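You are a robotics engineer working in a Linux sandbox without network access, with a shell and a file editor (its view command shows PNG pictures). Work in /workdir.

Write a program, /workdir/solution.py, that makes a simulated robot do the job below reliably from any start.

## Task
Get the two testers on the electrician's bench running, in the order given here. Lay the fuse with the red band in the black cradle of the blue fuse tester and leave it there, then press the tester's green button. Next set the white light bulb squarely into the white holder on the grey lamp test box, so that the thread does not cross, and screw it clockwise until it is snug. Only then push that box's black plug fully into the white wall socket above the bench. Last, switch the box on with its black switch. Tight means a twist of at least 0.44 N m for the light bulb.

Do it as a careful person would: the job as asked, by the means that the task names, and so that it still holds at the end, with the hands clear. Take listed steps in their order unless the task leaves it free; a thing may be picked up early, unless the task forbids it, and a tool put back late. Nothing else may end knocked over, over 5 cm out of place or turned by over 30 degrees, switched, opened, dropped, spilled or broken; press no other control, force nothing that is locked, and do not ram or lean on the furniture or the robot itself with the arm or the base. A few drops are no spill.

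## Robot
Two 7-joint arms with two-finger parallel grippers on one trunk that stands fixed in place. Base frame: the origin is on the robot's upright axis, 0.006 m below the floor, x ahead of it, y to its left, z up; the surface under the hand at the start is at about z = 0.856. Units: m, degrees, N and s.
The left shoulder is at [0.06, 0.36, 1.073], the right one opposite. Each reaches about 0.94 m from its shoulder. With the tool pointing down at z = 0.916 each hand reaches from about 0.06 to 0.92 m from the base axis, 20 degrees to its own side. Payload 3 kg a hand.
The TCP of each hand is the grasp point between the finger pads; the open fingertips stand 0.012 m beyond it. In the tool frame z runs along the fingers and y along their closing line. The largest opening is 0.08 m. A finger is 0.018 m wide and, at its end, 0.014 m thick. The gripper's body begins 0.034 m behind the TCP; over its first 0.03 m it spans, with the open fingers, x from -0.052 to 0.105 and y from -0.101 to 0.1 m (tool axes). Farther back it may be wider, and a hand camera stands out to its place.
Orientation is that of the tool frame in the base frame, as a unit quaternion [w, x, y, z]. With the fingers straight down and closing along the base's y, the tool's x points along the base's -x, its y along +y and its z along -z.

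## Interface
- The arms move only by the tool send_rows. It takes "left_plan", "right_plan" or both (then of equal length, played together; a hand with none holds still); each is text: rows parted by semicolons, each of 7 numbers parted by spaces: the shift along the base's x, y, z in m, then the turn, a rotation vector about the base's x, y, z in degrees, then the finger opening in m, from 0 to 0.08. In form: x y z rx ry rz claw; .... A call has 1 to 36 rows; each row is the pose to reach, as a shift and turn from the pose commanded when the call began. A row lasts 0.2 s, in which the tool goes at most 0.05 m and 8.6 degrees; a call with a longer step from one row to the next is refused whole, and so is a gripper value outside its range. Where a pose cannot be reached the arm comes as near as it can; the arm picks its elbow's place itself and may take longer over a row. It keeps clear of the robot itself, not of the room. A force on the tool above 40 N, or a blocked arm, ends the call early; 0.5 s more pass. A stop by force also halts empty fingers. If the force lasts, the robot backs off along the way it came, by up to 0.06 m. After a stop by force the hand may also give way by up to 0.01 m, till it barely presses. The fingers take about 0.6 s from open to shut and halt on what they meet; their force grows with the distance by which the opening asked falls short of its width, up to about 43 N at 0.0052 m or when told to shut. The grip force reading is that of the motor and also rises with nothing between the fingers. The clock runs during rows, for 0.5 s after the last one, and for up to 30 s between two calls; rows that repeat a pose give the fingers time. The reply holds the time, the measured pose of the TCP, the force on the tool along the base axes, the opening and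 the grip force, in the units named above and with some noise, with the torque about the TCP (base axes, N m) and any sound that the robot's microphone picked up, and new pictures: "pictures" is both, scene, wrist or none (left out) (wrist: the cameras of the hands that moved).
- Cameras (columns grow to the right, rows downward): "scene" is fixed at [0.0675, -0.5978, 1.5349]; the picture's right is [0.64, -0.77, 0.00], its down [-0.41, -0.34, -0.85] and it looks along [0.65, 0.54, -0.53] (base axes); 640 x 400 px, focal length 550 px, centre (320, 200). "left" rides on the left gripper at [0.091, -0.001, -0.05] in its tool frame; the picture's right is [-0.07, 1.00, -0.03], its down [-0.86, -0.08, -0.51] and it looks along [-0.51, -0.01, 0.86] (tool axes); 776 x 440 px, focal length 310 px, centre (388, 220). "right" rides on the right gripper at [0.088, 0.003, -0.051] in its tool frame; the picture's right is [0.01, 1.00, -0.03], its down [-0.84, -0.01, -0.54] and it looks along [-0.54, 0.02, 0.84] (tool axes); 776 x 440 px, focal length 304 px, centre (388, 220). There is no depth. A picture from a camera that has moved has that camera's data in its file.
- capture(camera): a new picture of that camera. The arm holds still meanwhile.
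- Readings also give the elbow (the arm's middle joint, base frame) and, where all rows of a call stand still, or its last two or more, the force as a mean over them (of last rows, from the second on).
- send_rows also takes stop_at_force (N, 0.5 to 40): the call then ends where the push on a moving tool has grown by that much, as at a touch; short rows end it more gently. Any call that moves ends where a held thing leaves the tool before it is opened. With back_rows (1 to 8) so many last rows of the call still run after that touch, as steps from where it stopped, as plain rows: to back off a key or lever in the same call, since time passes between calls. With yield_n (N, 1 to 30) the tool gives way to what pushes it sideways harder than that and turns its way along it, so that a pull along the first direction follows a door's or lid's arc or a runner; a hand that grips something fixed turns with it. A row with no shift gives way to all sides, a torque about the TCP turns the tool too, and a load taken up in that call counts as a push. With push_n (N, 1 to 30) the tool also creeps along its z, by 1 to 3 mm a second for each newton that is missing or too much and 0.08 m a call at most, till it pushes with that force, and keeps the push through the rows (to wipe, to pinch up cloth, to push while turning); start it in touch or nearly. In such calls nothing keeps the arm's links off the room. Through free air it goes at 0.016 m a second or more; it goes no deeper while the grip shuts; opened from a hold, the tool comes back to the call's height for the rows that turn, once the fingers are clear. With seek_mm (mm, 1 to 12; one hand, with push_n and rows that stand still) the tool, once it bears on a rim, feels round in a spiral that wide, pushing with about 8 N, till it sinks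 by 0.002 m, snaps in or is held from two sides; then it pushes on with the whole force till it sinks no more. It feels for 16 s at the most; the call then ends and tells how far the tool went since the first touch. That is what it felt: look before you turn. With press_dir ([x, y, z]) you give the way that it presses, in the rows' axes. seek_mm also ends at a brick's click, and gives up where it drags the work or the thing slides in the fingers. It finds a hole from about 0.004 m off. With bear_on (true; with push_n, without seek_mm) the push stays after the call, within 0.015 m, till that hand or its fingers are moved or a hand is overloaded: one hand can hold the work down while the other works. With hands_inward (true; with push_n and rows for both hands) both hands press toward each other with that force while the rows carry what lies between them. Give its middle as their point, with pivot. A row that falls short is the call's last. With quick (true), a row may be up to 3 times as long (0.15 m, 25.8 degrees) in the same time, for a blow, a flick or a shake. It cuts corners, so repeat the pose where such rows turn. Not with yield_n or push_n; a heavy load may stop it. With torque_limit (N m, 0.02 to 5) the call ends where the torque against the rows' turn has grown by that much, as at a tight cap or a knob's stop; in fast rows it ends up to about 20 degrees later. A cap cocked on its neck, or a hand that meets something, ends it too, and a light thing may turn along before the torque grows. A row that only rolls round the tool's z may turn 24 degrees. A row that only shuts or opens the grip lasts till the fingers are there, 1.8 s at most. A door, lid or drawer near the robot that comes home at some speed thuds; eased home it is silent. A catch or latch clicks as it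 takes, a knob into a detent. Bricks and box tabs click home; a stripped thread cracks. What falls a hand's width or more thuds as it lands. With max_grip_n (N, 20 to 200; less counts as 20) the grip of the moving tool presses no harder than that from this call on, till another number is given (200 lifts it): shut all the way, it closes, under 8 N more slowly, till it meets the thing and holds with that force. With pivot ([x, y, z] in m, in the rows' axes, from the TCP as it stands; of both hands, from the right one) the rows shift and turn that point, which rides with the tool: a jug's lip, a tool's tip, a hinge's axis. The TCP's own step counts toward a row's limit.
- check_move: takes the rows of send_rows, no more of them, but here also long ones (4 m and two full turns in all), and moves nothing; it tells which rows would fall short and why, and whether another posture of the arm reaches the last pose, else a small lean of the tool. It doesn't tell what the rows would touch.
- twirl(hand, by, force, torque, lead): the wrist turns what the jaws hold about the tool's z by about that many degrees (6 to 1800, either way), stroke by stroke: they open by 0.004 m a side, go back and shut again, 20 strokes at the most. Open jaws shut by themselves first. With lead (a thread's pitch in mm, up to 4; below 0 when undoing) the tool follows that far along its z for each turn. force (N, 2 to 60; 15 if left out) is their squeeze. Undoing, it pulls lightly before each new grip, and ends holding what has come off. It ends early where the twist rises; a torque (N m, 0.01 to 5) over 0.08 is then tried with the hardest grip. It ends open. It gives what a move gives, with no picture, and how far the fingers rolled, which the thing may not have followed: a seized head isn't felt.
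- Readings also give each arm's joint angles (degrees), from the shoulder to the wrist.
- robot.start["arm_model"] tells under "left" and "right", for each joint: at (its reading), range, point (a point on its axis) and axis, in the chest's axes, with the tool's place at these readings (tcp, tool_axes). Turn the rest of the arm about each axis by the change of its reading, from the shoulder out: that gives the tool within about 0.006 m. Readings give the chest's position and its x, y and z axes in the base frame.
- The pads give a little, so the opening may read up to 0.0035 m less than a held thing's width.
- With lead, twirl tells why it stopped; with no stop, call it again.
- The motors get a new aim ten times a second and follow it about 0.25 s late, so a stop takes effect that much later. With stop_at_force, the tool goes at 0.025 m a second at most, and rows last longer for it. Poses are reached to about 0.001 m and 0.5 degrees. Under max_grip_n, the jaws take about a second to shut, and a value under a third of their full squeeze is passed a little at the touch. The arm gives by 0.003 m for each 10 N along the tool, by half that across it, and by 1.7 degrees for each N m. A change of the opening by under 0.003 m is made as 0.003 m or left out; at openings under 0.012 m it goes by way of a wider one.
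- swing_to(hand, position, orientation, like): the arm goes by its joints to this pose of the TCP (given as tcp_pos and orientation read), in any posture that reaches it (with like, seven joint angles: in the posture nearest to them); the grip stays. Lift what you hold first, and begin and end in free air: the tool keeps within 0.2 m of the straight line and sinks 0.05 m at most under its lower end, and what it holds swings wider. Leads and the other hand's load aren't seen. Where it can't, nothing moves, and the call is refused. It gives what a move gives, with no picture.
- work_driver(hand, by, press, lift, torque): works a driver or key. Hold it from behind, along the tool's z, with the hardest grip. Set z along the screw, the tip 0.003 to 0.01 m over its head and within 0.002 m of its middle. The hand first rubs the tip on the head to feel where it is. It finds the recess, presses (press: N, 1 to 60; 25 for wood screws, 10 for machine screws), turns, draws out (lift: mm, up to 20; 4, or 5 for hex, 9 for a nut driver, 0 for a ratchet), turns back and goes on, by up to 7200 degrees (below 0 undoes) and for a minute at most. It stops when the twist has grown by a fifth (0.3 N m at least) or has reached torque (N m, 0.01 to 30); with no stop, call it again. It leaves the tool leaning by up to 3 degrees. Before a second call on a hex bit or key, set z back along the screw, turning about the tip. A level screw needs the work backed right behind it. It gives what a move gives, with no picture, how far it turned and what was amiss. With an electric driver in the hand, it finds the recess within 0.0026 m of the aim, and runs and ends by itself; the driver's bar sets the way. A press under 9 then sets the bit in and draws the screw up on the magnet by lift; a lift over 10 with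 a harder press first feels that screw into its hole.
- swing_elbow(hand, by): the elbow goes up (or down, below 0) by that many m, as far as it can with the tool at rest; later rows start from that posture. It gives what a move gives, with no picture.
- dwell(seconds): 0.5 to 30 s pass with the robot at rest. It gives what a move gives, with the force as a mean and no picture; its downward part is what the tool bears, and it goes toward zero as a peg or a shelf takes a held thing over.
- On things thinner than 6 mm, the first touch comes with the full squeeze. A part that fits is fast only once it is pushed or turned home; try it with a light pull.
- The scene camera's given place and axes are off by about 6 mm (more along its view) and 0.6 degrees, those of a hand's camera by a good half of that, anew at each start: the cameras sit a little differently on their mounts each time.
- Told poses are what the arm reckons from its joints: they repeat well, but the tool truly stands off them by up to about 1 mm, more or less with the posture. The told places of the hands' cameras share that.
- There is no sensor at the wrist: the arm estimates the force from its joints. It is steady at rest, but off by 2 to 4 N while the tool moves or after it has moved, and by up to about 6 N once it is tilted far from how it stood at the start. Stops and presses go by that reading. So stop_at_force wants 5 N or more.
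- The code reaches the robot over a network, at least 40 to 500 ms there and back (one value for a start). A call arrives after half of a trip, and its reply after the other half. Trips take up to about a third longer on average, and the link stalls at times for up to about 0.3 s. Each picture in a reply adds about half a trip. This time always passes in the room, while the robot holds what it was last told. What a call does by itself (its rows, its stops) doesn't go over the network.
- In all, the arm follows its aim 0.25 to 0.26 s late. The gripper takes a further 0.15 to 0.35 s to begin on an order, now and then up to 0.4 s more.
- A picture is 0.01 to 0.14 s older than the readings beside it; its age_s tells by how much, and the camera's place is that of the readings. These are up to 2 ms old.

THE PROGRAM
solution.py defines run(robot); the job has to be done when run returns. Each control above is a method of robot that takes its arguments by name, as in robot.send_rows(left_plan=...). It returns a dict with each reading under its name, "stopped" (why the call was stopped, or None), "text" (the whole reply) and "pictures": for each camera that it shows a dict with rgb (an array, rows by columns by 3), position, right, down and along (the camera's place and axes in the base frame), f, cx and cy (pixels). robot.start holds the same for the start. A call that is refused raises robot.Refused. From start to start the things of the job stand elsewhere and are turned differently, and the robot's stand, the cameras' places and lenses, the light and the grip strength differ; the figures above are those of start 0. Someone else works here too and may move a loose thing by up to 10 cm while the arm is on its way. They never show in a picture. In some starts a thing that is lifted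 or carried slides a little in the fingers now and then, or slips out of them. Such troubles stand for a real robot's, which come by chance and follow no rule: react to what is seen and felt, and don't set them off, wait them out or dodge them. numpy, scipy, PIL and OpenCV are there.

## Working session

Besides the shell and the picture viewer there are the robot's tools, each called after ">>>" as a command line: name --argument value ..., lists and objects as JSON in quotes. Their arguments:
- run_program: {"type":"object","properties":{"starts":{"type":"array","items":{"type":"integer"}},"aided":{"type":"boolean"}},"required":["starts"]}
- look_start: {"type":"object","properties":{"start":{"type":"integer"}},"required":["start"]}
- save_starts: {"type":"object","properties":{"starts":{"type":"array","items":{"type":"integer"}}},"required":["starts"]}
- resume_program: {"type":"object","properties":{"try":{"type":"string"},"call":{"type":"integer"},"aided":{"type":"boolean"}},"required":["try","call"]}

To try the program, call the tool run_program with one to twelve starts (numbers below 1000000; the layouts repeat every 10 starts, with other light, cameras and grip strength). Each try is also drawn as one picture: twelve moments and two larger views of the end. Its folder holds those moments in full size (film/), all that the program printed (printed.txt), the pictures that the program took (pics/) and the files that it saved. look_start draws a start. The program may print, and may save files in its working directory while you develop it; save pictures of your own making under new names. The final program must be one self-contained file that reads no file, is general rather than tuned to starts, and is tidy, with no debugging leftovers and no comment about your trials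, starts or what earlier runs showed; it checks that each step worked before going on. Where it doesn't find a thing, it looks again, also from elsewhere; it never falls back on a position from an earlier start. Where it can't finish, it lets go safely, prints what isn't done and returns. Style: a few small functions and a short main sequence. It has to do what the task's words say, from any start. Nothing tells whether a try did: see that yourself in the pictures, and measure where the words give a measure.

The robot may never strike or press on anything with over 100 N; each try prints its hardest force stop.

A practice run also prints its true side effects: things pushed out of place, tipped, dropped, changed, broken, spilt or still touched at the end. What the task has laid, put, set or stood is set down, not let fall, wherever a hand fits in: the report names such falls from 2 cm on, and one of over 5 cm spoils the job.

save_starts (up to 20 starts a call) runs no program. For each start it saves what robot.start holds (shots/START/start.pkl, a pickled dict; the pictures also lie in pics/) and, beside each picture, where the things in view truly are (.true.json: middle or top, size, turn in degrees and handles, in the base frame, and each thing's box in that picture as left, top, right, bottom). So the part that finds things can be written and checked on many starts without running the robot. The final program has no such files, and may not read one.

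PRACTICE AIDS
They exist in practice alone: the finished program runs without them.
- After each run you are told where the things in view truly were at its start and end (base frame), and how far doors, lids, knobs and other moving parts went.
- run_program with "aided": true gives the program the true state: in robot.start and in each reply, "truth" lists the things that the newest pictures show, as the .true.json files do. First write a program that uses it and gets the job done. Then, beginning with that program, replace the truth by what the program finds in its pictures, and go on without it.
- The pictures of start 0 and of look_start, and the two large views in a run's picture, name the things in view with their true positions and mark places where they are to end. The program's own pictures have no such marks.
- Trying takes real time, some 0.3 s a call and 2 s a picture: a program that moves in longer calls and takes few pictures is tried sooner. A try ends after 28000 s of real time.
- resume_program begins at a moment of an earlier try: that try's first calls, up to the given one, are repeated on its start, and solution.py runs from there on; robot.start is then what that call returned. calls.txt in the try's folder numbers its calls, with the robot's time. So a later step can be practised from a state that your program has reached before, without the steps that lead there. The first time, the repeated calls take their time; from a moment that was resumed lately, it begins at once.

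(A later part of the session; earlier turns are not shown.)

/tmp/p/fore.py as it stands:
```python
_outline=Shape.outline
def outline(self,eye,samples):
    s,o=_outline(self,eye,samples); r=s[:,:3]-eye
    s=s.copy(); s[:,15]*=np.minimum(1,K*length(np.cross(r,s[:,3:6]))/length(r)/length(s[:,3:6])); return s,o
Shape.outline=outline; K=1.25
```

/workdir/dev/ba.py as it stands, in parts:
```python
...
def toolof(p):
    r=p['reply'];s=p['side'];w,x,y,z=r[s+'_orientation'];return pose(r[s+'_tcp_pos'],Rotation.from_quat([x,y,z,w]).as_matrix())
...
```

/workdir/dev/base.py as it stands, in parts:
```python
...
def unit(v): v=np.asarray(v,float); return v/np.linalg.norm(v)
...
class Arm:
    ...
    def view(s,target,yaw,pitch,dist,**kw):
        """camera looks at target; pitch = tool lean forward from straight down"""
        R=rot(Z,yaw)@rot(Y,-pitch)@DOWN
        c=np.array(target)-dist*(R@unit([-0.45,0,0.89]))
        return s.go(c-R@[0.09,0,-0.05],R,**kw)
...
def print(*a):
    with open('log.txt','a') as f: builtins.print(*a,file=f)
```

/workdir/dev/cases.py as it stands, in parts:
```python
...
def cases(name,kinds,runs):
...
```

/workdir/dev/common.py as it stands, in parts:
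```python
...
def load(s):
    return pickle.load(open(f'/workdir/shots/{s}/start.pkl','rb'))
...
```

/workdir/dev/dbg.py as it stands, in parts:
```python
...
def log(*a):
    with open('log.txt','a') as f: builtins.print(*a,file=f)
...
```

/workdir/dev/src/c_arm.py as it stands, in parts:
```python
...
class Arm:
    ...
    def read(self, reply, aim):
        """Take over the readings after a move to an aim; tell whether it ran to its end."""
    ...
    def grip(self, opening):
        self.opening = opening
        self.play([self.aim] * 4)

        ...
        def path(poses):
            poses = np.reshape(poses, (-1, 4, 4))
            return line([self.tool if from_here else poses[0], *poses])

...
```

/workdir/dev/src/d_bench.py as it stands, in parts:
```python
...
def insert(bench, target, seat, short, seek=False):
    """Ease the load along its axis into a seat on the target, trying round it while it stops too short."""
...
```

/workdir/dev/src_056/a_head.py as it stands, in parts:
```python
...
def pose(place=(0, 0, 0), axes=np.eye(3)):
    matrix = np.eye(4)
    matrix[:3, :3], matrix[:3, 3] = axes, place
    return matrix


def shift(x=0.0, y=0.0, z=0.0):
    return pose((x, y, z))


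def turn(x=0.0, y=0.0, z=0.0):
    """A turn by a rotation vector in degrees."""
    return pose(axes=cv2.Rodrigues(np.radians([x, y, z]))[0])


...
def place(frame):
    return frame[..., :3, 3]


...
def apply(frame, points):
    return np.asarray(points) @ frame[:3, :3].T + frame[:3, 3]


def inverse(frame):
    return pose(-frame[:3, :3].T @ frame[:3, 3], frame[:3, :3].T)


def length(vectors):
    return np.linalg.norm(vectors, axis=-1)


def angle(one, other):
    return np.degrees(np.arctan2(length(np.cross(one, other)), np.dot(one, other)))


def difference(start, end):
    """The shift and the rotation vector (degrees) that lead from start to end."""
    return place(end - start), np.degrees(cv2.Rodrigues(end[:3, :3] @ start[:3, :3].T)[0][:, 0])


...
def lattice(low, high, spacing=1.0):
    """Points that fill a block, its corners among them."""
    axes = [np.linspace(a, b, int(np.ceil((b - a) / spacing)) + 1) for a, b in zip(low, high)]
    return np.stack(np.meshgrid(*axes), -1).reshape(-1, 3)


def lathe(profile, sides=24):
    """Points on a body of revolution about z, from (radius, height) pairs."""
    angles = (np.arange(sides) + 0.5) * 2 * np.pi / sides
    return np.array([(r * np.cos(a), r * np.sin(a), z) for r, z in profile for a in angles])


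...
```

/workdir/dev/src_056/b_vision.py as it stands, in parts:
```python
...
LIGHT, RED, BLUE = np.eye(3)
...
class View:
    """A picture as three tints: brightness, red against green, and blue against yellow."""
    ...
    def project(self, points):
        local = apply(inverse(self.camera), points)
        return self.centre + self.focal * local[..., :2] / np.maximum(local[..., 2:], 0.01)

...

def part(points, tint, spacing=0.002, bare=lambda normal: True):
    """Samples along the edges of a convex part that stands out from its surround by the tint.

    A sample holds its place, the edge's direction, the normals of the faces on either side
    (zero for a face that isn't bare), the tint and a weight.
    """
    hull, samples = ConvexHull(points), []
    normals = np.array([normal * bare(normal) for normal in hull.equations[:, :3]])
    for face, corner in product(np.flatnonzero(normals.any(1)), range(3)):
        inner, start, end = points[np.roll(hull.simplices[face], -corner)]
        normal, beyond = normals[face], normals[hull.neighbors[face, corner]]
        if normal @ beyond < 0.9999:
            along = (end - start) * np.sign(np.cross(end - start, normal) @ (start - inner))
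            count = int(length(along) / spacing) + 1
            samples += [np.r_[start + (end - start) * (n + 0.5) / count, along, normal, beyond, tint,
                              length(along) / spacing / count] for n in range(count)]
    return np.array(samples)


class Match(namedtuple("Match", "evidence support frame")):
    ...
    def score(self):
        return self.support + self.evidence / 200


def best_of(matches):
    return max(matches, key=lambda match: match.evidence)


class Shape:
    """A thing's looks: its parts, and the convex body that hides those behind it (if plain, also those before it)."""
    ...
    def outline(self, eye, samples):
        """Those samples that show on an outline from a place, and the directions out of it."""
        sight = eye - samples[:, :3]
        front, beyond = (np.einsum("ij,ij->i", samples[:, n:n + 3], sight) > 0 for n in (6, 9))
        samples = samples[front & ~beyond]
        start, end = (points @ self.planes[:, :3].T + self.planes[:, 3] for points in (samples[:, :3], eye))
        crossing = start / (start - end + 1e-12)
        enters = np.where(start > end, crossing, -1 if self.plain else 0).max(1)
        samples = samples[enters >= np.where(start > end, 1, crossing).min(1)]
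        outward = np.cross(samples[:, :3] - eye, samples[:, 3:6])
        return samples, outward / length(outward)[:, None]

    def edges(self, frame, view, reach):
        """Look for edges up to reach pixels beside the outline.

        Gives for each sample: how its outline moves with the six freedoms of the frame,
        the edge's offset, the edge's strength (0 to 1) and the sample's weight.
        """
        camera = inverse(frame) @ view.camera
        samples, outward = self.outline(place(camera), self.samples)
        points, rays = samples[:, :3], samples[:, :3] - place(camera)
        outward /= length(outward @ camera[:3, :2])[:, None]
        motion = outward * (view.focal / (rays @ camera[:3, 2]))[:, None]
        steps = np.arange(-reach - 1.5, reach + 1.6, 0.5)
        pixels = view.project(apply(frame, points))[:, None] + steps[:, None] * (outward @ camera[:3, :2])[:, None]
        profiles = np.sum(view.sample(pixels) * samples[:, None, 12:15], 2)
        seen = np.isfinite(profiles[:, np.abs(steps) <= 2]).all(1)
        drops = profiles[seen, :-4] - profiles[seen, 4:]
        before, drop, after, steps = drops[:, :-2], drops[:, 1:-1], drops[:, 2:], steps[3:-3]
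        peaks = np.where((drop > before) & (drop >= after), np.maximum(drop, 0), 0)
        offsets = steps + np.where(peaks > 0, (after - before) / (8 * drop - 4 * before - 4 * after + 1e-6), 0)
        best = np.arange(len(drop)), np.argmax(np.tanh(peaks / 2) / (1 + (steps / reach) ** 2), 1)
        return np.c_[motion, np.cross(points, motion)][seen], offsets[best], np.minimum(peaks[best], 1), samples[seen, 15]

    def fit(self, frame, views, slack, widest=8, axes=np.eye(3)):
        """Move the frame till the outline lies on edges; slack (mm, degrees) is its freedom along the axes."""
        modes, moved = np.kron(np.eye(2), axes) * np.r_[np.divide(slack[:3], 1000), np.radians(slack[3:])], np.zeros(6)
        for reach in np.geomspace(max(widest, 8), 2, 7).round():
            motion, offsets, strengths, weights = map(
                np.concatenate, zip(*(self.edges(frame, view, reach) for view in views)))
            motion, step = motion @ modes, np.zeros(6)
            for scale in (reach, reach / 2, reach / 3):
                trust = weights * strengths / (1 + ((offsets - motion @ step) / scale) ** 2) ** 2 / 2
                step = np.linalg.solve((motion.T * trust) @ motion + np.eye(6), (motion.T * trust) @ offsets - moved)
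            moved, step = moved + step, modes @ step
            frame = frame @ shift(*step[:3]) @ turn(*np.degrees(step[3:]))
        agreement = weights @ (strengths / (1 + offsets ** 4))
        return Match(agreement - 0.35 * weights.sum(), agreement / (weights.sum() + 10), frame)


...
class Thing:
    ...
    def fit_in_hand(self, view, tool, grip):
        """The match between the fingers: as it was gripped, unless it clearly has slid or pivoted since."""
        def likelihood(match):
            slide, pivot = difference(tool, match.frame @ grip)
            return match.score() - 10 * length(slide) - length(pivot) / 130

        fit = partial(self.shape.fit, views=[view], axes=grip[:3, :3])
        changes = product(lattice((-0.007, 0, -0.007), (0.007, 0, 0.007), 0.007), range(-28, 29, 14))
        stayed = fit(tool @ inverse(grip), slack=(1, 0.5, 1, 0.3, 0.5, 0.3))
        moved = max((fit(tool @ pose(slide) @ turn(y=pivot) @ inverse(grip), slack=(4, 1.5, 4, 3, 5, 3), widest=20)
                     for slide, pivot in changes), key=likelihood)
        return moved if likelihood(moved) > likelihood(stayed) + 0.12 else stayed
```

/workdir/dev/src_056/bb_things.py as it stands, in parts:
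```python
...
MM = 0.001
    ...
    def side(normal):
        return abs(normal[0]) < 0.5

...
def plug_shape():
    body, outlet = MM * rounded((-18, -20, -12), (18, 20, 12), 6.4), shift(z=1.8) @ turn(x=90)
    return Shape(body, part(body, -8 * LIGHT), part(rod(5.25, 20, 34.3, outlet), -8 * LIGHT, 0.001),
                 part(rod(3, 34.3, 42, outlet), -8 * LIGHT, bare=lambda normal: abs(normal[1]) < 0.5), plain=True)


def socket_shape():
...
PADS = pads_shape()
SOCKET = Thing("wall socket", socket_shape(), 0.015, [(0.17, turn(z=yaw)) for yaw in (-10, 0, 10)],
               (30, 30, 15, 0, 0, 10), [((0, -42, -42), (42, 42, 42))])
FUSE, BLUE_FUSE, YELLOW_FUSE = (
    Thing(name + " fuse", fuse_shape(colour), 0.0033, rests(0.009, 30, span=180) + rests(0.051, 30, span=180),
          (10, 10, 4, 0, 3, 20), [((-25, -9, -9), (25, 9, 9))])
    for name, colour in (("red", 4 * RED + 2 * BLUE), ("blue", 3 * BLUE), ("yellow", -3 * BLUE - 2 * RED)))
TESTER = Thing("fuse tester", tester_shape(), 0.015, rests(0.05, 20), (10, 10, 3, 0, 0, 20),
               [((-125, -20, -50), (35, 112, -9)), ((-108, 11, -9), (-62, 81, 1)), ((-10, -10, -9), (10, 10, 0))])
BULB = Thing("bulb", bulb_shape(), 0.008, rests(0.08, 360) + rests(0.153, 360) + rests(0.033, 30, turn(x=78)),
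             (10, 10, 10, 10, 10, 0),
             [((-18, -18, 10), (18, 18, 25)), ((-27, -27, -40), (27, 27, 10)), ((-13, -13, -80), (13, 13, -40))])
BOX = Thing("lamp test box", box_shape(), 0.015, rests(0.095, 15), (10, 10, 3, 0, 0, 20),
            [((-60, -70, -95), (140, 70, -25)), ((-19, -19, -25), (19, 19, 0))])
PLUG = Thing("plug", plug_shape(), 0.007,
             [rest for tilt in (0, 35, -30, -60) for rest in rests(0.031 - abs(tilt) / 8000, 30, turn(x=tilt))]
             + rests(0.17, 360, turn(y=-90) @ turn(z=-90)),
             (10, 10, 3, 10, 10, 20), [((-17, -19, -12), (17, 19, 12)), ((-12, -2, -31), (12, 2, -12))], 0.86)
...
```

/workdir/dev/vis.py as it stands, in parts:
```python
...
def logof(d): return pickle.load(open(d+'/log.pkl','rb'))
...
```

View /tmp/m.png

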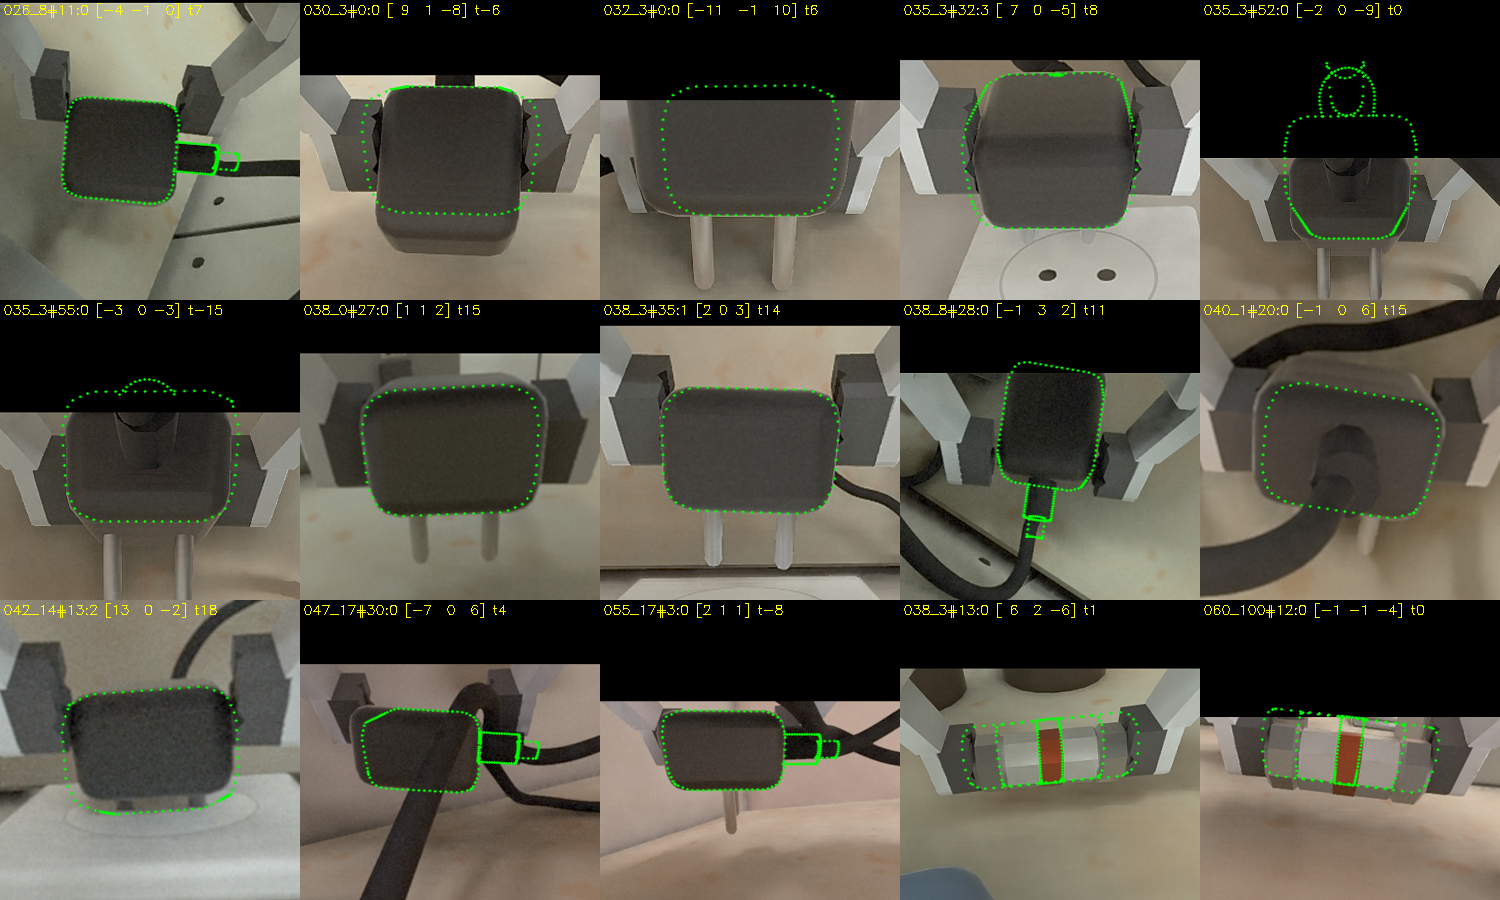

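```bash
cd /workdir && cat > /tmp/p/roc.py <<'E'
def fit_in_hand(self, view, tool, grip):
    def likelihood(match):
        slide, pivot = difference(tool, match.frame @ grip)
        return match.score() - 10 * length(slide) - length(pivot) / 130
    fit = partial(self.shape.fit, views=[view], axes=grip[:3, :3])
    changes = product(lattice((-0.007, 0, -0.007), (0.007, 0, 0.007), 0.007), range(-28, 29, 14))
    stayed = fit(tool @ inverse(grip), slack=(1, 0.5, 1, 0.3, 0.5, 0.3))
    moved = max((fit(tool @ pose(slide) @ turn(y=pivot) @ inverse(grip), slack=(4, 1.5, 4, 3, 5, 3), widest=20)
                 for slide, pivot in changes), key=likelihood)
    def err(m):
        t=angle(m.frame[:3,2],(0,0,1))-p['t'].get('tilt',0)
        return 1000*length(apply(m.frame,(0,0,off))-p['t']['centre']),0 if th is FUSE and p['width']>.03 else abs(t)
    g=likelihood(moved)-likelihood(stayed); a,b=err(stayed),err(moved); d=a[0]+a[1]*.6-b[0]-b[1]*.6
    sl,pv=difference(tool,moved.frame@grip); sight=place(tool-view.camera); sight/=length(sight)
    if g>.04 and abs(d)>2.5: print('*','REAL ' if d>0 else 'false',p['id'],'w%.0f'%(1000*p['width']),'gain %.2f'%g,'sup %.2f>%.2f ev %.0f>%.0f'%(stayed.support,moved.support,stayed.evidence,moved.evidence),'err %.0f/%.0f > %.0f/%.0f'%(*a,*b),'slide %.0f along %.0f pivot %.0f'%(1000*length(sl),1000*sl@sight,length(pv)))
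    return moved if d>0 and g>0 else stayed
Thing.fit_in_hand=fit_in_hand
E
G='^\*' dev/th /tmp/p/fore.py /tmp/p/roc.py | sort -k2,2 -k6,6n | cut -c3-
```

```text
REAL  040_1#25 w37 gain 0.11 sup 0.46>0.57 ev 11>19 err 4/3 > 0/2 slide 5 along -4 pivot 2
REAL  041_7#13 w45 gain 0.14 sup 0.16>0.37 ev -10>5 err 7/8 > 2/2 slide 8 along 7 pivot 10
REAL  022_1#23 w36 gain 0.15 sup 0.56>0.70 ev 18>29 err 3/11 > 1/7 slide 0 along -0 pivot 8
REAL  029_3#0 w35 gain 0.17 sup 0.32>0.67 ev 2>29 err 14/30 > 1/1 slide 2 along -2 pivot 39
REAL  044_7#30 w45 gain 0.21 sup 0.19>0.44 ev -9>12 err 6/7 > 3/3 slide 11 along 10 pivot 6
REAL  022_7#34 w42 gain 0.25 sup 0.23>0.48 ev -8>19 err 11/14 > 4/12 slide 11 along -9 pivot 4
REAL  047_17#31 w42 gain 0.25 sup 0.16>0.48 ev -10>19 err 8/3 > 1/1 slide 11 along 8 pivot 13
REAL  058_17#3 w40 gain 0.26 sup 0.40>0.63 ev 7>21 err 4/1 > 0/0 slide 1 along -0 pivot 5
REAL  060_109#33 w53 gain 0.26 sup 0.52>0.73 ev 16>32 err 2/3 > 1/1 slide 2 along 2 pivot 4
REAL  040_1#29 w37 gain 0.27 sup 0.27>0.50 ev -3>15 err 2/3 > 1/1 slide 2 along -2 pivot 4
REAL  047_27#29 w41 gain 0.30 sup 0.23>0.54 ev -5>19 err 3/11 > 1/2 slide 7 along 5 pivot 10
REAL  043_7#14 w45 gain 0.32 sup 0.23>0.54 ev -5>20 err 6/6 > 3/1 slide 6 along 5 pivot 9
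REAL  058_17#4 w40 gain 0.32 sup 0.37>0.63 ev 5>22 err 4/1 > 0/0 slide 1 along 0 pivot 5
REAL  021_3#23 w36 gain 0.33 sup 0.18>0.68 ev -5>26 err 2/27 > 1/3 slide 9 along -7 pivot 30
REAL  041_1#13 w37 gain 0.35 sup 0.34>0.60 ev 3>30 err 4/7 > 2/3 slide 1 along -1 pivot 7
REAL  021_1#20 w37 gain 0.38 sup 0.39>0.72 ev 6>28 err 2/10 > 1/5 slide 2 along -1 pivot 8
REAL  032_3#0 w36 gain 0.41 sup 0.08>0.51 ev -9>7 err 19/6 > 15/6 slide 10 along 3 pivot 0
REAL  026_8#15 w39 gain 0.42 sup 0.20>0.53 ev -11>23 err 3/6 > 3/2 slide 4 along 2 pivot 6
REAL  026_2#11 w56 gain 0.45 sup 0.11>0.47 ev -23>20 err 11/2 > 1/1 slide 12 along -2 pivot 1
REAL  042_14#14 w36 gain 0.52 sup 0.09>0.66 ev -7>20 err 20/3 > 3/1 slide 17 along 15 pivot 3
REAL  023_8#22 w58 gain 0.55 sup 0.27>0.69 ev -3>33 err 3/4 > 1/0 slide 4 along -1 pivot 4
REAL  059_14#14 w15 gain 0.55 sup 0.01>0.52 ev -19>16 err 6/1 > 1/5 slide 6 along 2 pivot 9
REAL  060_109#13 w15 gain 0.56 sup 0.06>0.57 ev -14>18 err 11/3 > 2/2 slide 11 along 3 pivot 1
REAL  047_24#34 w53 gain 0.65 sup 0.17>0.67 ev -15>47 err 10/7 > 2/0 slide 12 along 9 pivot 8
REAL  026_2#20 w52 gain 0.86 sup 0.06>0.80 ev -16>41 err 14/4 > 1/0 slide 12 along -1 pivot 7
false 060_106#15 w16 gain 0.04 sup 0.47>0.57 ev 11>17 err 2/0 > 5/4 slide 5 along -5 pivot 5
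false 060_100#136 w36 gain 0.05 sup 0.51>0.65 ev 8>12 err 1/0 > 8/6 slide 6 along -6 pivot 6
false 060_105#16 w16 gain 0.05 sup 0.50>0.57 ev 13>17 err 1/0 > 1/4 slide 2 along -1 pivot 4
false 023_0#13 w49 gain 0.06 sup 0.31>0.41 ev -2>11 err 1/0 > 9/0 slide 10 along -9 pivot 0
false 023_0#12 w49 gain 0.07 sup 0.31>0.47 ev -1>18 err 1/0 > 9/0 slide 9 along -7 pivot 14
false 038_6#12 w16 gain 0.07 sup 0.37>0.45 ev 5>10 err 2/1 > 3/2 slide 2 along 1 pivot 4
false 060_100#137 w36 gain 0.07 sup 0.50>0.65 ev 7>12 err 1/0 > 8/6 slide 6 along -6 pivot 6
false 060_100#162 w36 gain 0.07 sup 0.48>0.63 ev 7>11 err 1/1 > 7/7 slide 6 along -6 pivot 6
false 060_109#12 w16 gain 0.07 sup 0.33>0.41 ev 3>7 err 1/1 > 3/1 slide 3 along 3 pivot 1
false 040_4#9 w58 gain 0.08 sup 0.58>0.63 ev 31>44 err 1/0 > 2/2 slide 3 along 3 pivot 3
false 044_16#31 w39 gain 0.08 sup 0.40>0.49 ev 7>12 err 1/1 > 4/3 slide 2 along -2 pivot 2
false 044_2#36 w36 gain 0.08 sup 0.55>0.67 ev 14>19 err 1/1 > 5/3 slide 3 along -3 pivot 4
false 060_100#108 w36 gain 0.08 sup 0.46>0.63 ev 6>11 err 1/1 > 8/7 slide 6 along -6 pivot 6
false 060_108#13 w16 gain 0.08 sup 0.55>0.63 ev 17>22 err 0/1 > 3/3 slide 3 along 2 pivot 2
false 043_14#9 w58 gain 0.09 sup 0.54>0.60 ev 29>43 err 1/0 > 3/2 slide 3 along 3 pivot 2
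false 044_2#40 w36 gain 0.09 sup 0.56>0.67 ev 11>14 err 1/1 > 3/2 slide 3 along -2 pivot 3
false 059_4#31 w36 gain 0.09 sup 0.57>0.66 ev 26>34 err 1/0 > 2/3 slide 2 along -2 pivot 3
false 060_102#51 w36 gain 0.09 sup 0.55>0.66 ev 9>13 err 1/1 > 4/2 slide 5 along -4 pivot 1
false 047_24#24 w58 gain 0.10 sup 0.59>0.67 ev 29>43 err 1/0 > 3/2 slide 3 along 2 pivot 3
false 027_3#18 w49 gain 0.11 sup 0.18>0.36 ev -5>4 err 11/16 > 16/17 slide 7 along -1 pivot 9
false 044_5#31 w36 gain 0.11 sup 0.53>0.62 ev 22>32 err 0/0 > 1/4 slide 1 along -1 pivot 4
false 044_5#32 w36 gain 0.11 sup 0.54>0.63 ev 23>33 err 1/1 > 1/4 slide 1 along -0 pivot 4
false 059_4#13 w16 gain 0.11 sup 0.34>0.46 ev 3>11 err 1/0 > 2/3 slide 3 along -3 pivot 4
false 060_104#13 w16 gain 0.11 sup 0.42>0.54 ev 8>15 err 2/0 > 4/0 slide 3 along -3 pivot 2
false 060_106#13 w16 gain 0.11 sup 0.40>0.57 ev 7>16 err 1/0 > 5/8 slide 5 along -5 pivot 8
false 060_106#14 w16 gain 0.11 sup 0.43>0.60 ev 8>18 err 1/0 > 4/8 slide 5 along -5 pivot 8
false 020_2#23 w49 gain 0.12 sup 0.39>0.55 ev 8>29 err 2/0 > 8/0 slide 6 along -6 pivot 13
false 059_4#33 w36 gain 0.12 sup 0.56>0.66 ev 25>34 err 1/1 > 2/4 slide 1 along -1 pivot 3
false 060_106#12 w16 gain 0.12 sup 0.41>0.58 ev 7>17 err 1/0 > 5/6 slide 6 along -6 pivot 6
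false 060_109#37 w40 gain 0.12 sup 0.39>0.54 ev 6>15 err 1/2 > 2/5 slide 2 along -0 pivot 7
false 044_2#44 w36 gain 0.13 sup 0.46>0.57 ev 12>21 err 2/1 > 3/3 slide 2 along -2 pivot 2
false 053_17#3 w40 gain 0.13 sup 0.45>0.61 ev 9>19 err 1/3 > 2/9 slide 3 along 1 pivot 7
false 038_3#13 w49 gain 0.14 sup 0.32>0.47 ev -0>18 err 2/0 > 9/0 slide 10 along -10 pivot 0
false 038_3#40 w35 gain 0.15 sup 0.52>0.67 ev 11>18 err 4/12 > 4/16 slide 1 along 1 pivot 5
false 042_14#16 w36 gain 0.15 sup 0.30>0.53 ev 1>14 err 4/2 > 13/19 slide 2 along -1 pivot 17
false 059_4#32 w36 gain 0.15 sup 0.53>0.66 ev 22>34 err 1/1 > 2/4 slide 2 along -1 pivot 4
false 056_17#2 w40 gain 0.17 sup 0.34>0.52 ev 3>15 err 2/3 > 3/6 slide 4 along 1 pivot 6
false 040_1#21 w37 gain 0.19 sup 0.20>0.49 ev -4>10 err 1/2 > 6/15 slide 7 along 6 pivot 14
false 038_0#27 w36 gain 0.22 sup 0.34>0.65 ev 3>15 err 3/1 > 3/15 slide 3 along 2 pivot 16
false 056_17#3 w40 gain 0.22 sup 0.39>0.62 ev 6>19 err 2/3 > 2/7 slide 4 along 2 pivot 7
false 038_3#36 w36 gain 0.23 sup 0.48>0.70 ev 10>20 err 3/10 > 4/14 slide 1 along 0 pivot 4
false 055_17#2 w40 gain 0.23 sup 0.31>0.53 ev 1>16 err 1/4 > 2/7 slide 4 along 1 pivot 5
false 047_24#15 w16 gain 0.24 sup 0.41>0.64 ev 7>20 err 2/0 > 2/5 slide 1 along -1 pivot 6
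false 055_17#3 w40 gain 0.25 sup 0.35>0.60 ev 3>19 err 1/4 > 2/8 slide 4 along 1 pivot 7
false 040_1#20 w37 gain 0.26 sup 0.16>0.50 ev -7>10 err 2/2 > 6/15 slide 6 along 5 pivot 14
false 035_3#52 w36 gain 0.27 sup 0.15>0.46 ev -3>6 err 1/1 > 9/0 slide 9 along -3 pivot 0
false 047_24#14 w16 gain 0.28 sup 0.39>0.64 ev 6>20 err 2/0 > 2/5 slide 2 along -2 pivot 5
false 047_24#13 w16 gain 0.29 sup 0.26>0.52 ev -1>13 err 1/1 > 1/6 slide 0 along 0 pivot 7
false 035_3#55 w36 gain 0.30 sup 0.17>0.59 ev -2>10 err 2/0 > 5/15 slide 6 along -4 pivot 15
false 022_7#22 w40 gain 0.31 sup 0.18>0.54 ev -6>15 err 3/5 > 14/2 slide 11 along 11 pivot 7
```

```bash
cd /workdir && cat > /tmp/p/v1.py <<'E'
def fit_in_hand(self, view, tool, grip):
    def likelihood(match):
        slide, pivot = difference(tool, match.frame @ grip)
        return match.score() - 10 * length(slide) - length(pivot) / 130
    fit = partial(self.shape.fit, views=[view], axes=grip[:3, :3])
    changes = product(lattice((-0.007, 0, -0.007), (0.007, 0, 0.007), 0.007), range(-28, 29, 14))
    stayed = max((fit(tool @ inverse(grip), slack=SL, widest=w) for w in WS), key=likelihood)
    moved = max((fit(tool @ pose(slide) @ turn(y=pivot) @ inverse(grip), slack=(4, 1.5, 4, 3, 5, 3), widest=20)
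                 for slide, pivot in changes), key=likelihood)
    return moved if likelihood(moved) > R*likelihood(stayed) + C else stayed
Thing.fit_in_hand=fit_in_hand; SL=(1,.5,1,.3,.5,.3); WS=(8,20); R=1.3; C=.07
E
echo 'SL=(1.3,.7,1.3,.7,.9,.7)' > /tmp/p/s2.py; G='^\[' dev/th /tmp/p/fore.py /tmp/p/v1.py;  dev/th /tmp/p/fore.py /tmp/p/v1.py /tmp/p/s2.py
```

```text
['plug', '/tmp/p/fore.py', '/tmp/p/v1.py'] n 299 e>3.5 29 t>4.5 31 median [1.22 0.9  0.54] sup p5 0.37 72s
['fuse', '/tmp/p/fore.py', '/tmp/p/v1.py'] n 120 e>3.5 3 t>4.5 3 median [1.33 0.66 0.47] sup p5 0.34 26s
['bulb', '/tmp/p/fore.py', '/tmp/p/v1.py'] n 161 e>3.5 3 t>4.5 0 median [1.04 0.24 0.55] sup p5 0.39 50s
021_1#20 w37 0.72 e1 t-5
021_3#27 w47 0.18 e14 t25
022_1#23 w36 0.56 e3 t-11
022_7#22 w40 0.54 e14 t-2
022_7#34 w42 0.48 e4 t-12 | 0.48 e4 t-12
026_8#11 w40 0.60 e4 t7 | 0.58 e5 t7
027_3#17 w49 0.36 e14 t-14 | 0.33 e14 t-14
029_3#0 w35 0.35 e14 t30
030_3#0 w36 0.57 e12 t-6
030_3#1 w35 0.57 e15 t-10
030_3#2 w36 0.40 e15 t-21
032_3#0 w36 0.51 e15 t6
035_3#32 w35 0.74 e3 t-1 | 0.41 e3 t0 | 0.42 e2 t7 | 0.41 e3 t14
035_3#52 w36 0.46 e9 t0
035_3#55 w36 0.59 e5 t-15
038_0#27 w36 0.65 e3 t15 | 0.60 e4 t16
038_3#35 w35 0.65 e3 t-2 | 0.56 e3 t10 | 0.52 e3 t10 | 0.56 e4 t12
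038_8#28 w38 0.46 e4 t11 | 0.54 e4 t1
040_1#20 w37 0.50 e6 t15 | 0.49 e6 t16
041_7#13 w45 0.24 e8 t8
042_14#13 w36 0.67 e2 t-0 | 0.66 e3 t1 | 0.37 e4 t2
044_7#30 w45 0.44 e3 t3 | 0.39 e4 t-0
047_17#30 w42 0.42 e9 t4 | 0.49 e1 t-1
056_17#6 w36 0.58 e2 t5 | 0.55 e1 t-2
058_17#3 w40 0.53 e4 t-0
058_17#4 w40 0.47 e4 t-0
['plug', '/tmp/p/fore.py', '/tmp/p/v1.py', '/tmp/p/s2.py'] n 299 e>3.5 27 t>4.5 27 median [1.26 0.82 0.55] sup p5 0.40 70s
047_24#13 w16 0.52 e1 t6 | 0.60 e1 t-6 | 0.62 e2 t-6
059_14#13 w15 0.46 e2 t-0 | 0.42 e5 t-0 | 0.42 e5 t0
060_100#12 w49 0.35 e4 t0 | 0.31 e2 t0 | 0.32 e2 t0 | 0.32 e3 t0
['fuse', '/tmp/p/fore.py', '/tmp/p/v1.py', '/tmp/p/s2.py'] n 120 e>3.5 3 t>4.5 3 median [1.41 0.62 0.49] sup p5 0.34 24s
027_3#12 w57 0.72 e4 t-1 | 0.57 e3 t0
041_8#8 w57 0.64 e1 t0 | 0.41 e3 t-0 | 0.41 e4 t0
['bulb', '/tmp/p/fore.py', '/tmp/p/v1.py', '/tmp/p/s2.py'] n 161 e>3.5 2 t>4.5 0 median [1.12 0.36 0.57] sup p5 0.41 50s
```

```bash
cd /workdir && cat > /tmp/p/pins.py <<'E'
import inspect,textwrap
src=open('/workdir/dev/src/b_vision.py').read(); a=src.index('    def edges'); b=src.index('    def fit(self, frame')
exec(textwrap.dedent(src[a:b]).replace("    before, drop,","    drops=np.where(samples[seen,16:]>0,np.abs(drops),drops)\n    before, drop,")); Shape.edges=edges
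def pinned(tint,spacing):
    S=plug_shape(); P=np.vstack([part(MM*apply(shift(x),lathe([(2.35,-12),(2.35,-29),(1,-31)])),tint,spacing,lambda n:n[2]<.5) for x in(-9.5,9.5)])
    S.samples=np.vstack([np.c_[S.samples,np.zeros(len(S.samples))],np.c_[P,np.ones(len(P))]]); return S
PLUG.shape=pinned(8*LIGHT+12*BLUE,.002)
E
echo 'PLUG.shape=pinned(12*LIGHT+12*BLUE,.0012)' > /tmp/p/p2.py
(python3 dev/t_held.py plug /tmp/p/{fore,v1,s2,pins}.py > /tmp/o1 & python3 dev/t_held.py plug /tmp/p/{fore,v1,s2,pins,p2}.py > /tmp/o2; wait); cat /tmp/o1 /tmp/o2
```

```text
021_1#20 w37 0.72 e1 t-5
021_3#27 w47 0.18 e14 t25
022_1#23 w36 0.56 e3 t-11
022_7#34 w42 0.48 e4 t-12 | 0.48 e4 t-12
026_8#11 w40 0.59 e4 t6 | 0.55 e4 t6
027_3#17 w49 0.30 e12 t-14 | 0.31 e13 t-14
030_3#0 w36 0.36 e12 t-6
030_3#1 w35 0.36 e15 t-10
030_3#2 w36 0.31 e15 t-21
032_3#0 w36 0.59 e21 t7
038_8#28 w38 0.46 e4 t11 | 0.54 e4 t1
041_7#13 w45 0.46 e8 t4
043_7#14 w45 0.46 e4 t2 | 0.49 e2 t-1
044_7#30 w45 0.50 e13 t9 | 0.44 e13 t8
047_17#30 w42 0.26 e7 t5 | 0.23 e8 t-3
056_17#6 w36 0.58 e2 t5 | 0.55 e1 t-2
058_17#3 w40 0.47 e4 t-0
['plug', '/tmp/p/fore.py', '/tmp/p/v1.py', '/tmp/p/s2.py', '/tmp/p/pins.py'] n 299 e>3.5 20 t>4.5 18 median [1.17 0.68 0.59] sup p5 0.40 76s
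021_1#20 w37 0.72 e1 t-5
021_3#27 w47 0.20 e14 t26
022_1#23 w36 0.56 e3 t-11
022_7#22 w40 0.37 e2 t-5
022_7#34 w42 0.48 e4 t-12 | 0.48 e4 t-12
026_8#11 w40 0.60 e4 t7 | 0.58 e5 t7
027_3#17 w49 0.35 e14 t-11 | 0.34 e13 t-11
030_3#0 w36 0.32 e12 t-6
030_3#1 w35 0.34 e15 t-10
030_3#2 w36 0.32 e14 t-21
032_3#0 w36 0.67 e5 t16
035_3#32 w35 0.78 e1 t1 | 0.42 e1 t-1 | 0.41 e1 t6 | 0.68 e2 t-0
038_8#28 w38 0.46 e4 t11 | 0.54 e4 t1
040_1#20 w37 0.41 e3 t9 | 0.41 e4 t10
041_7#13 w45 0.43 e14 t-2
043_7#14 w45 0.33 e5 t6 | 0.50 e4 t2
044_7#30 w45 0.32 e7 t7 | 0.31 e6 t5
047_17#30 w42 0.26 e7 t4 | 0.28 e8 t-4
056_17#6 w36 0.58 e2 t5 | 0.55 e1 t-2
['plug', '/tmp/p/fore.py', '/tmp/p/v1.py', '/tmp/p/s2.py', '/tmp/p/pins.py', '/tmp/p/p2.py'] n 299 e>3.5 21 t>4.5 22 median [1.17 0.65 0.6 ] sup p5 0.37 81s
```

```bash
cd /workdir && cp -r dev/src dev/src_060 && python3 - <<'E'
import sys; sys.path.insert(0,'dev'); from sub import *
sub('b','''def part(points, tint, spacing=0.002, bare=lambda normal: True):
    """Samples along the edges of a convex part that stands out from its surround by the tint.

    A sample holds its place, the edge's direction, the normals of the faces on either side
    (zero for a face that isn't bare), the tint and a weight.
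''','''def part(points, tint, spacing=0.002, bare=lambda normal: True, shiny=False):
    """Samples along the edges of a convex part that stands out from its surround by the tint, if shiny either way.

    A sample holds its place, the edge's direction, the normals of the faces on either side
    (zero for a face that isn't bare), the tint, a weight and whether it is shiny.
''')
sub('b','length(along) / spacing / count] for','length(along) / spacing / count, shiny] for')
sub('b','''        outward = np.cross(samples[:, :3] - eye, samples[:, 3:6])
        return samples, outward / length(outward)[:, None]
''','''        outward = np.cross(unit(samples[:, :3] - eye), unit(samples[:, 3:6]))
        samples[:, 15] *= np.minimum(1, 1.25 * length(outward))  # an edge that is seen end on tells little
        return samples, unit(outward)
''')
sub('b','''        before, drop, after''','''        drops = np.where(samples[seen, 16:], np.abs(drops), drops)
        before, drop, after''')
sub('b','''        stayed = fit(tool @ inverse(grip), slack=(1, 0.5, 1, 0.3, 0.5, 0.3))
''','''        stayed = best_of(fit(tool @ inverse(grip), slack=(1.2, 0.7, 1.2, 0.7, 0.9, 0.7), widest=n) for n in (8, 20))
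''')
sub('b','likelihood(moved) > likelihood(stayed) + 0.12','likelihood(moved) > 1.3 * likelihood(stayed) + 0.07')
sub('a','''def angle(one''','''def unit(vectors):
    return vectors / length(vectors)[:, None]


def angle(one''')
sub('bb','''bare=lambda normal: abs(normal[1]) < 0.5), plain=True)''','''bare=lambda normal: abs(normal[1]) < 0.5),
                 *(part(pin, 8 * LIGHT + 12 * BLUE, bare=lambda normal: normal[2] < 0.5, shiny=True) for pin in pins),
                 plain=True)''')
sub('bb','''    return Shape(body, part(body, -8''','''    pins = (MM * apply(shift(x), lathe([(2.35, -12), (2.35, -29), (1, -31)])) for x in (-9.5, 9.5))
    return Shape(body, part(body, -8''')
E
cat dev/t_find.py; cat > dev/errs.py <<'E'
import glob,re,numpy as np,sys
R={}
for d in sorted(sum((glob.glob('/workdir/runs/%s*/log.txt'%a) for a in sys.argv[1:]),[])):
    last={}; seen=set()
    for l in open(d):
        m=re.match(r'#\d+ \[\d+\] (fit|confirm) (.*) sup (\S+) ev (\S+) err \[(.*)\]',l)
        if not m: continue
        e=np.array(m[5].split(),float)
        if m[1]=='fit': last[m[2]]=e
        elif m[2] in last: R.setdefault(m[2],[]).append((last.pop(m[2]),e,float(m[3])))
for k,v in R.items():
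    a,b=(np.linalg.norm([x[i] for x in v],axis=1) for i in(0,1)); print(k,len(v),'fit',np.percentile(a,[50,90,100]).round(1),'confirm',np.percentile(b,[50,90,100]).round(1),'sup',np.percentile([x[2] for x in v],[0,5,50]).round(2))
E
python3 dev/errs.py 02 03 04 05 06
```

```text
import sys; sys.path.insert(0,'/workdir/dev')
from vis import *
TH=dict(fuse=FUSE,tester=TESTER,bulb=BULB,box=BOX,plug=PLUG,socket=SOCKET)
OFF=dict(fuse=shift(),tester=shift(.085,-.046,.05),bulb=shift(z=.08),box=shift(z=.095),plug=shift(),socket=shift())
def search(t,V,g,a,b): return t.fit(V,t.guesses(V,g,a,b))
if __name__=='__main__':
  for n in sys.argv[1:]:
    side='left' if n in('fuse','tester') else 'right'
    for d in RUNS:
        L=getlog(d); T=L[-1]['truth']; P=[p for p in L if p['side']==side]; E=calib(d,side,False,L)
        W=trueframe(T,'socket')@shift(z=-.167); F=trueframe(T,n)@OFF[n]; t=time.time()
        if n=='socket': m=search(TH[n],[viewof(p,E) for p in P[:2]],shift(z=.856),(.6,-1),(1.2,.2))
        else: m=search(TH[n],[viewof(p,E) for p in P[1:3]],W,(-.55,-.3),(-.03,.92))
        V=[viewof(p,E) for p in P if p['tag'].endswith(TAG[n])]; V=V if n=='plug' else [V[0],V[-1]]
        c=apply(inverse(W),place(m.frame))[:2]; m2=search(TH[n],V,W,c-.1,c+.1)
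        print(n,d[18:],'far',diff(F,m.frame).round(0),round(m.support,2),round(m.evidence),'| near',diff(F,m2.frame).round(1),round(m2.support,2),round(m2.evidence),'%.1fs'%(time.time()-t))
red fuse 52 fit [1.5 2.7 3.7] confirm [ 1.5  2.6 90.3] sup [0.03 0.52 0.7 ]
fuse tester 44 fit [1.6 2.3 2.7] confirm [2.  2.8 5.5] sup [0.32 0.4  0.53]
bulb 68 fit [  1.1   1.8 179.4] confirm [  1.    1.7 180. ] sup [0.07 0.44 0.6 ]
lamp test box 70 fit [1.3 2.  2.3] confirm [1.1 2.1 2.5] sup [0.42 0.47 0.71]
plug 163 fit [1.1 1.8 2.5] confirm [ 1.1  2.1 68.7] sup [0.04 0.38 0.66]
wall socket 45 fit [1.2 1.8 2.4] confirm [1.7 2.8 7.3] sup [0.36 0.42 0.62]
```

```bash
cd /workdir && cat > dev/t_fit.py <<'E'
"""python3 dev/t_fit.py SRCDIR runs.. : refit the recorded fits; supports, scores and errors"""
import sys; sys.path.insert(0,'/workdir/dev')
import cases as CS
from cases import *
for f in sorted(glob.glob('/workdir/dev/%s/[ab]*.py'%sys.argv[1])): exec(open(f).read())
for th,off in ((PLUG,-.0095),(BULB,-.0265),(FUSE,0),(BOX,None),(TESTER,None),(SOCKET,None)):
    R=[]; W=[]
    for c in CS.cases(th.name,['fit'],sys.argv[2:]):
        m=th.fit(c.views,[c.frame]); near=length(place(c.views[0].camera-c.frame))<.32
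        e=1000*(length(apply(m.frame,(0,0,off))-c.t['centre']) if off is not None else length(place(m.frame-c.frame)))
        t=abs(angle(m.frame[:3,2],(0,0,1))-c.t.get('tilt',0)) if off is not None else 0
        (R if e<20 else W).append((near,m.support,m.evidence,m.score(),e,t))
    R=np.array(R)
    for near in(0,1):
        X=R[R[:,0]==near]
        if len(X): print(th.name,'near' if near else 'far',len(X),'sup',np.percentile(X[:,1],[0,5,50]).round(2),'ev',np.percentile(X[:,2],[0,5,50]).round(),'score',np.percentile(X[:,3],[0,5,50]).round(2),'err',np.percentile(X[:,4],[50,90,100]).round(1),'tilt',np.percentile(X[:,5],[50,90,100]).round(1))
    if W: print('   wrong',[(round(w[1],2),round(w[3],2)) for w in np.array(W).tolist() if w[1]>.4],flush=True)
E
(python3 dev/t_fit.py src_060 038 04 059 06 > /tmp/o1 & python3 dev/t_fit.py src 038 04 059 06 > /tmp/o2; wait); cat /tmp/o1; echo; cat /tmp/o2
```

```text
plug far 47 sup [0.6  0.64 0.82] ev [ 57.  83. 198.] score [0.93 1.03 1.83] err [ 4.7  7.9 12.2] tilt [ 2.8  6.6 56.3]
plug near 187 sup [0.4  0.57 0.71] ev [ 27.  73. 153.] score [0.54 0.95 1.47] err [ 1.   1.9 17. ] tilt [ 0.7  1.8 54.1]
   wrong [(0.42, 0.54), (0.49, 0.63), (0.67, 0.79), (0.49, 0.57), (0.43, 0.55)]
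bulb far 6 sup [0.71 0.71 0.74] ev [147. 156. 223.] score [1.46 1.5  1.86] err [2.  3.6 3.6] tilt [0.7 0.9 0.9]
bulb near 39 sup [0.51 0.58 0.69] ev [ 66.  90. 135.] score [0.84 1.03 1.37] err [1.  1.7 2.1] tilt [0.4 0.7 1.2]
red fuse far 27 sup [0.48 0.5  0.62] ev [35. 38. 84.] score [0.7  0.73 1.01] err [ 2.8  7.8 12. ] tilt [3.  4.8 6.2]
red fuse near 58 sup [0.48 0.59 0.73] ev [ 48.  84. 128.] score [0.72 1.01 1.37] err [1.3 2.4 3.6] tilt [ 1.3  2.2 43.8]
   wrong [(0.46, 0.52), (0.47, 0.53), (0.42, 0.54)]
lamp test box far 40 sup [0.67 0.69 0.73] ev [210. 326. 357.] score [1.73 2.33 2.52] err [0.  0.1 0.1] tilt [0. 0. 0.]
lamp test box near 82 sup [0.17 0.53 0.66] ev [-56.  92. 176.] score [-0.11  1.01  1.55] err [0.  0.  2.3] tilt [0. 0. 0.]
fuse tester far 28 sup [0.54 0.58 0.7 ] ev [127. 145. 236.] score [1.21 1.3  1.87] err [0. 0. 0.] tilt [0. 0. 0.]
fuse tester near 32 sup [0.39 0.49 0.54] ev [ 24.  80. 111.] score [0.51 0.9  1.09] err [0. 0. 0.] tilt [0. 0. 0.]
wall socket far 39 sup [0.72 0.72 0.79] ev [ 98. 100. 146.] score [1.21 1.25 1.53] err [0.  0.1 0.2] tilt [0. 0. 0.]
wall socket near 39 sup [0.59 0.6  0.73] ev [127. 136. 200.] score [1.22 1.28 1.72] err [0. 0. 0.] tilt [0. 0. 0.]

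plug far 47 sup [0.6  0.63 0.79] ev [ 63.  86. 202.] score [0.93 1.08 1.78] err [ 4.7  7.7 12.9] tilt [ 1.6  6.9 53.1]
plug near 187 sup [0.38 0.57 0.7 ] ev [ 14.  91. 151.] score [0.45 1.01 1.45] err [ 1.   1.9 17. ] tilt [ 0.7  1.6 53.1]
   wrong [(0.41, 0.5), (0.41, 0.46), (0.48, 0.55)]
bulb far 6 sup [0.7  0.7  0.74] ev [123. 135. 205.] score [1.33 1.38 1.76] err [2.1 3.6 3.7] tilt [0.7 0.9 0.9]
bulb near 39 sup [0.53 0.57 0.68] ev [ 61.  73. 108.] score [0.83 0.94 1.22] err [1.  1.6 2.1] tilt [0.4 0.8 1.2]
red fuse far 27 sup [0.48 0.51 0.63] ev [35. 36. 72.] score [0.69 0.73 0.96] err [ 2.8  7.6 11.9] tilt [2.1 4.4 5.4]
red fuse near 58 sup [0.48 0.61 0.73] ev [ 44.  77. 111.] score [0.71 0.99 1.29] err [1.3 2.3 3.6] tilt [ 1.2  2.2 44. ]
   wrong [(0.46, 0.51), (0.5, 0.57), (0.44, 0.58)]
lamp test box far 40 sup [0.67 0.68 0.72] ev [193. 271. 320.] score [1.64 2.05 2.31] err [0.1 0.5 1.1] tilt [0. 0. 0.]
lamp test box near 82 sup [0.13 0.53 0.66] ev [-58.  70. 157.] score [-0.16  0.89  1.46] err [0.  0.1 2.6] tilt [0. 0. 0.]
fuse tester far 28 sup [0.54 0.58 0.7 ] ev [125. 140. 232.] score [1.19 1.29 1.85] err [0.  0.1 0.2] tilt [0. 0. 0.]
fuse tester near 32 sup [0.39 0.49 0.54] ev [ 27.  77. 109.] score [0.53 0.89 1.08] err [0.  0.1 0.2] tilt [0. 0. 0.]
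wall socket far 39 sup [0.71 0.72 0.79] ev [ 95.  98. 143.] score [1.19 1.24 1.51] err [0.1 0.3 0.9] tilt [0. 0. 0.]
wall socket near 39 sup [0.59 0.6  0.73] ev [122. 132. 197.] score [1.2  1.26 1.71] err [0.  0.  0.1] tilt [0. 0. 0.]
```

```bash
cd /workdir && cat > dev/t_cal.py <<'E'
import sys; sys.path.insert(0,'/workdir/dev')
from cases import *
seen=set(); R=[]
def one(tag,p,tool):
    cam=pose(p["position"], np.transpose([p[a] for a in ("right", "down", "along")])); v=View(p,cam)
    m=best_of(PADS.fit(tool @ pose(o), [v], (8, 8, 8, 0.5, 0, 0.5), 20) for o in lattice((-0.004,) * 3, (0.004,) * 3))
    c=inverse(tool)@cam; R.append((tag,m.support,m.evidence,v.project(place(m.frame))[1],p['f'],*(1000*place(c)),angle(c[:3,2],(0,0,1))))
for d in sorted(glob.glob('/workdir/runs/0[2-9]*')):
    n=d.split('start')[1]
    if n in seen or not os.path.exists(d+'/log.txt') or 'calib' not in open(d+'/log.txt').read(): continue
    seen.add(n); L=logof(d)
    for side in('left','right'): p=[p for p in L if p['side']==side and 'find' in p['tag']][0]; one(n+side[0],p,toolof(p))
for d in glob.glob('/workdir/shots/*/start.pkl'):
    s=pickle.load(open(d,'rb'))
    for side in('left','right'): one('s'+d.split('/')[-2]+side[0],s['pictures'][side],toolof(dict(side=side,reply=s)))
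for r in sorted(R,key=lambda r:r[2])[:12]: print('%s sup %.2f ev %.0f row %.0f f %.0f at %.0f %.0f %.0f tilt %.1f'%r)
print(len(R)); print(np.percentile([r[1:] for r in R],[0,5,50,95,100],axis=0).round(2))
E
python3 dev/t_cal.py; grep -H "fit fuse tester sup 0.[34]" runs/0[2-6]*/log.txt | cut -c6-120
```

```text
100r sup 0.57 ev 13 row 457 f 339 at 89 1 -50 tilt 29.8
106r sup 0.59 ev 18 row 424 f 329 at 87 -3 -49 tilt 30.1
s31r sup 0.64 ev 22 row 425 f 318 at 93 -3 -50 tilt 30.5
s24l sup 0.63 ev 22 row 416 f 320 at 90 4 -52 tilt 30.5
24l sup 0.65 ev 23 row 416 f 320 at 90 4 -52 tilt 30.4
100l sup 0.63 ev 23 row 414 f 322 at 96 -1 -52 tilt 31.4
102r sup 0.66 ev 24 row 415 f 309 at 87 -3 -50 tilt 29.2
16r sup 0.65 ev 24 row 413 f 337 at 94 -0 -54 tilt 29.7
s16r sup 0.66 ev 25 row 413 f 337 at 94 0 -54 tilt 29.7
s21l sup 0.67 ev 25 row 418 f 330 at 93 3 -47 tilt 30.9
s500025r sup 0.66 ev 26 row 406 f 324 at 88 -3 -53 tilt 29.6
s500025l sup 0.64 ev 26 row 401 f 310 at 91 -5 -52 tilt 29.8
130
[[  0.57  13.3  323.71 271.2   83.59  -6.9  -53.9   29.23]
 [  0.64  24.29 336.94 273.9   84.39  -6.35 -53.5   29.85]
 [  0.7   32.37 372.87 307.6   89.56  -0.59 -50.48  34.7 ]
 [  0.74  36.25 414.76 337.78  95.46   5.14 -47.24  38.72]
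 [  0.75  37.74 456.71 343.6   96.5    6.4  -46.41  39.19]]
023_start9/log.txt:#18 [114] fit fuse tester sup 0.49 ev 88 err [ 0.3  1.3 -1.3] yaw 8 tilt 0.0 (true -83 None)
047_start17/log.txt:#6 [32] fit fuse tester sup 0.49 ev 79 err [ 1.9  1.1 -0.2] yaw 5 tilt 0.0 (true -86 None)
047_start24/log.txt:#6 [33] fit fuse tester sup 0.49 ev 89 err [ 1.6 -0.1 -0.2] yaw 6 tilt 0.0 (true -85 None)
060_start100/log.txt:#30 [110] fit fuse tester sup 0.39 ev 24 err [1.2 0.1 0.4] yaw 7 tilt 0.0 (true -84 None)
```

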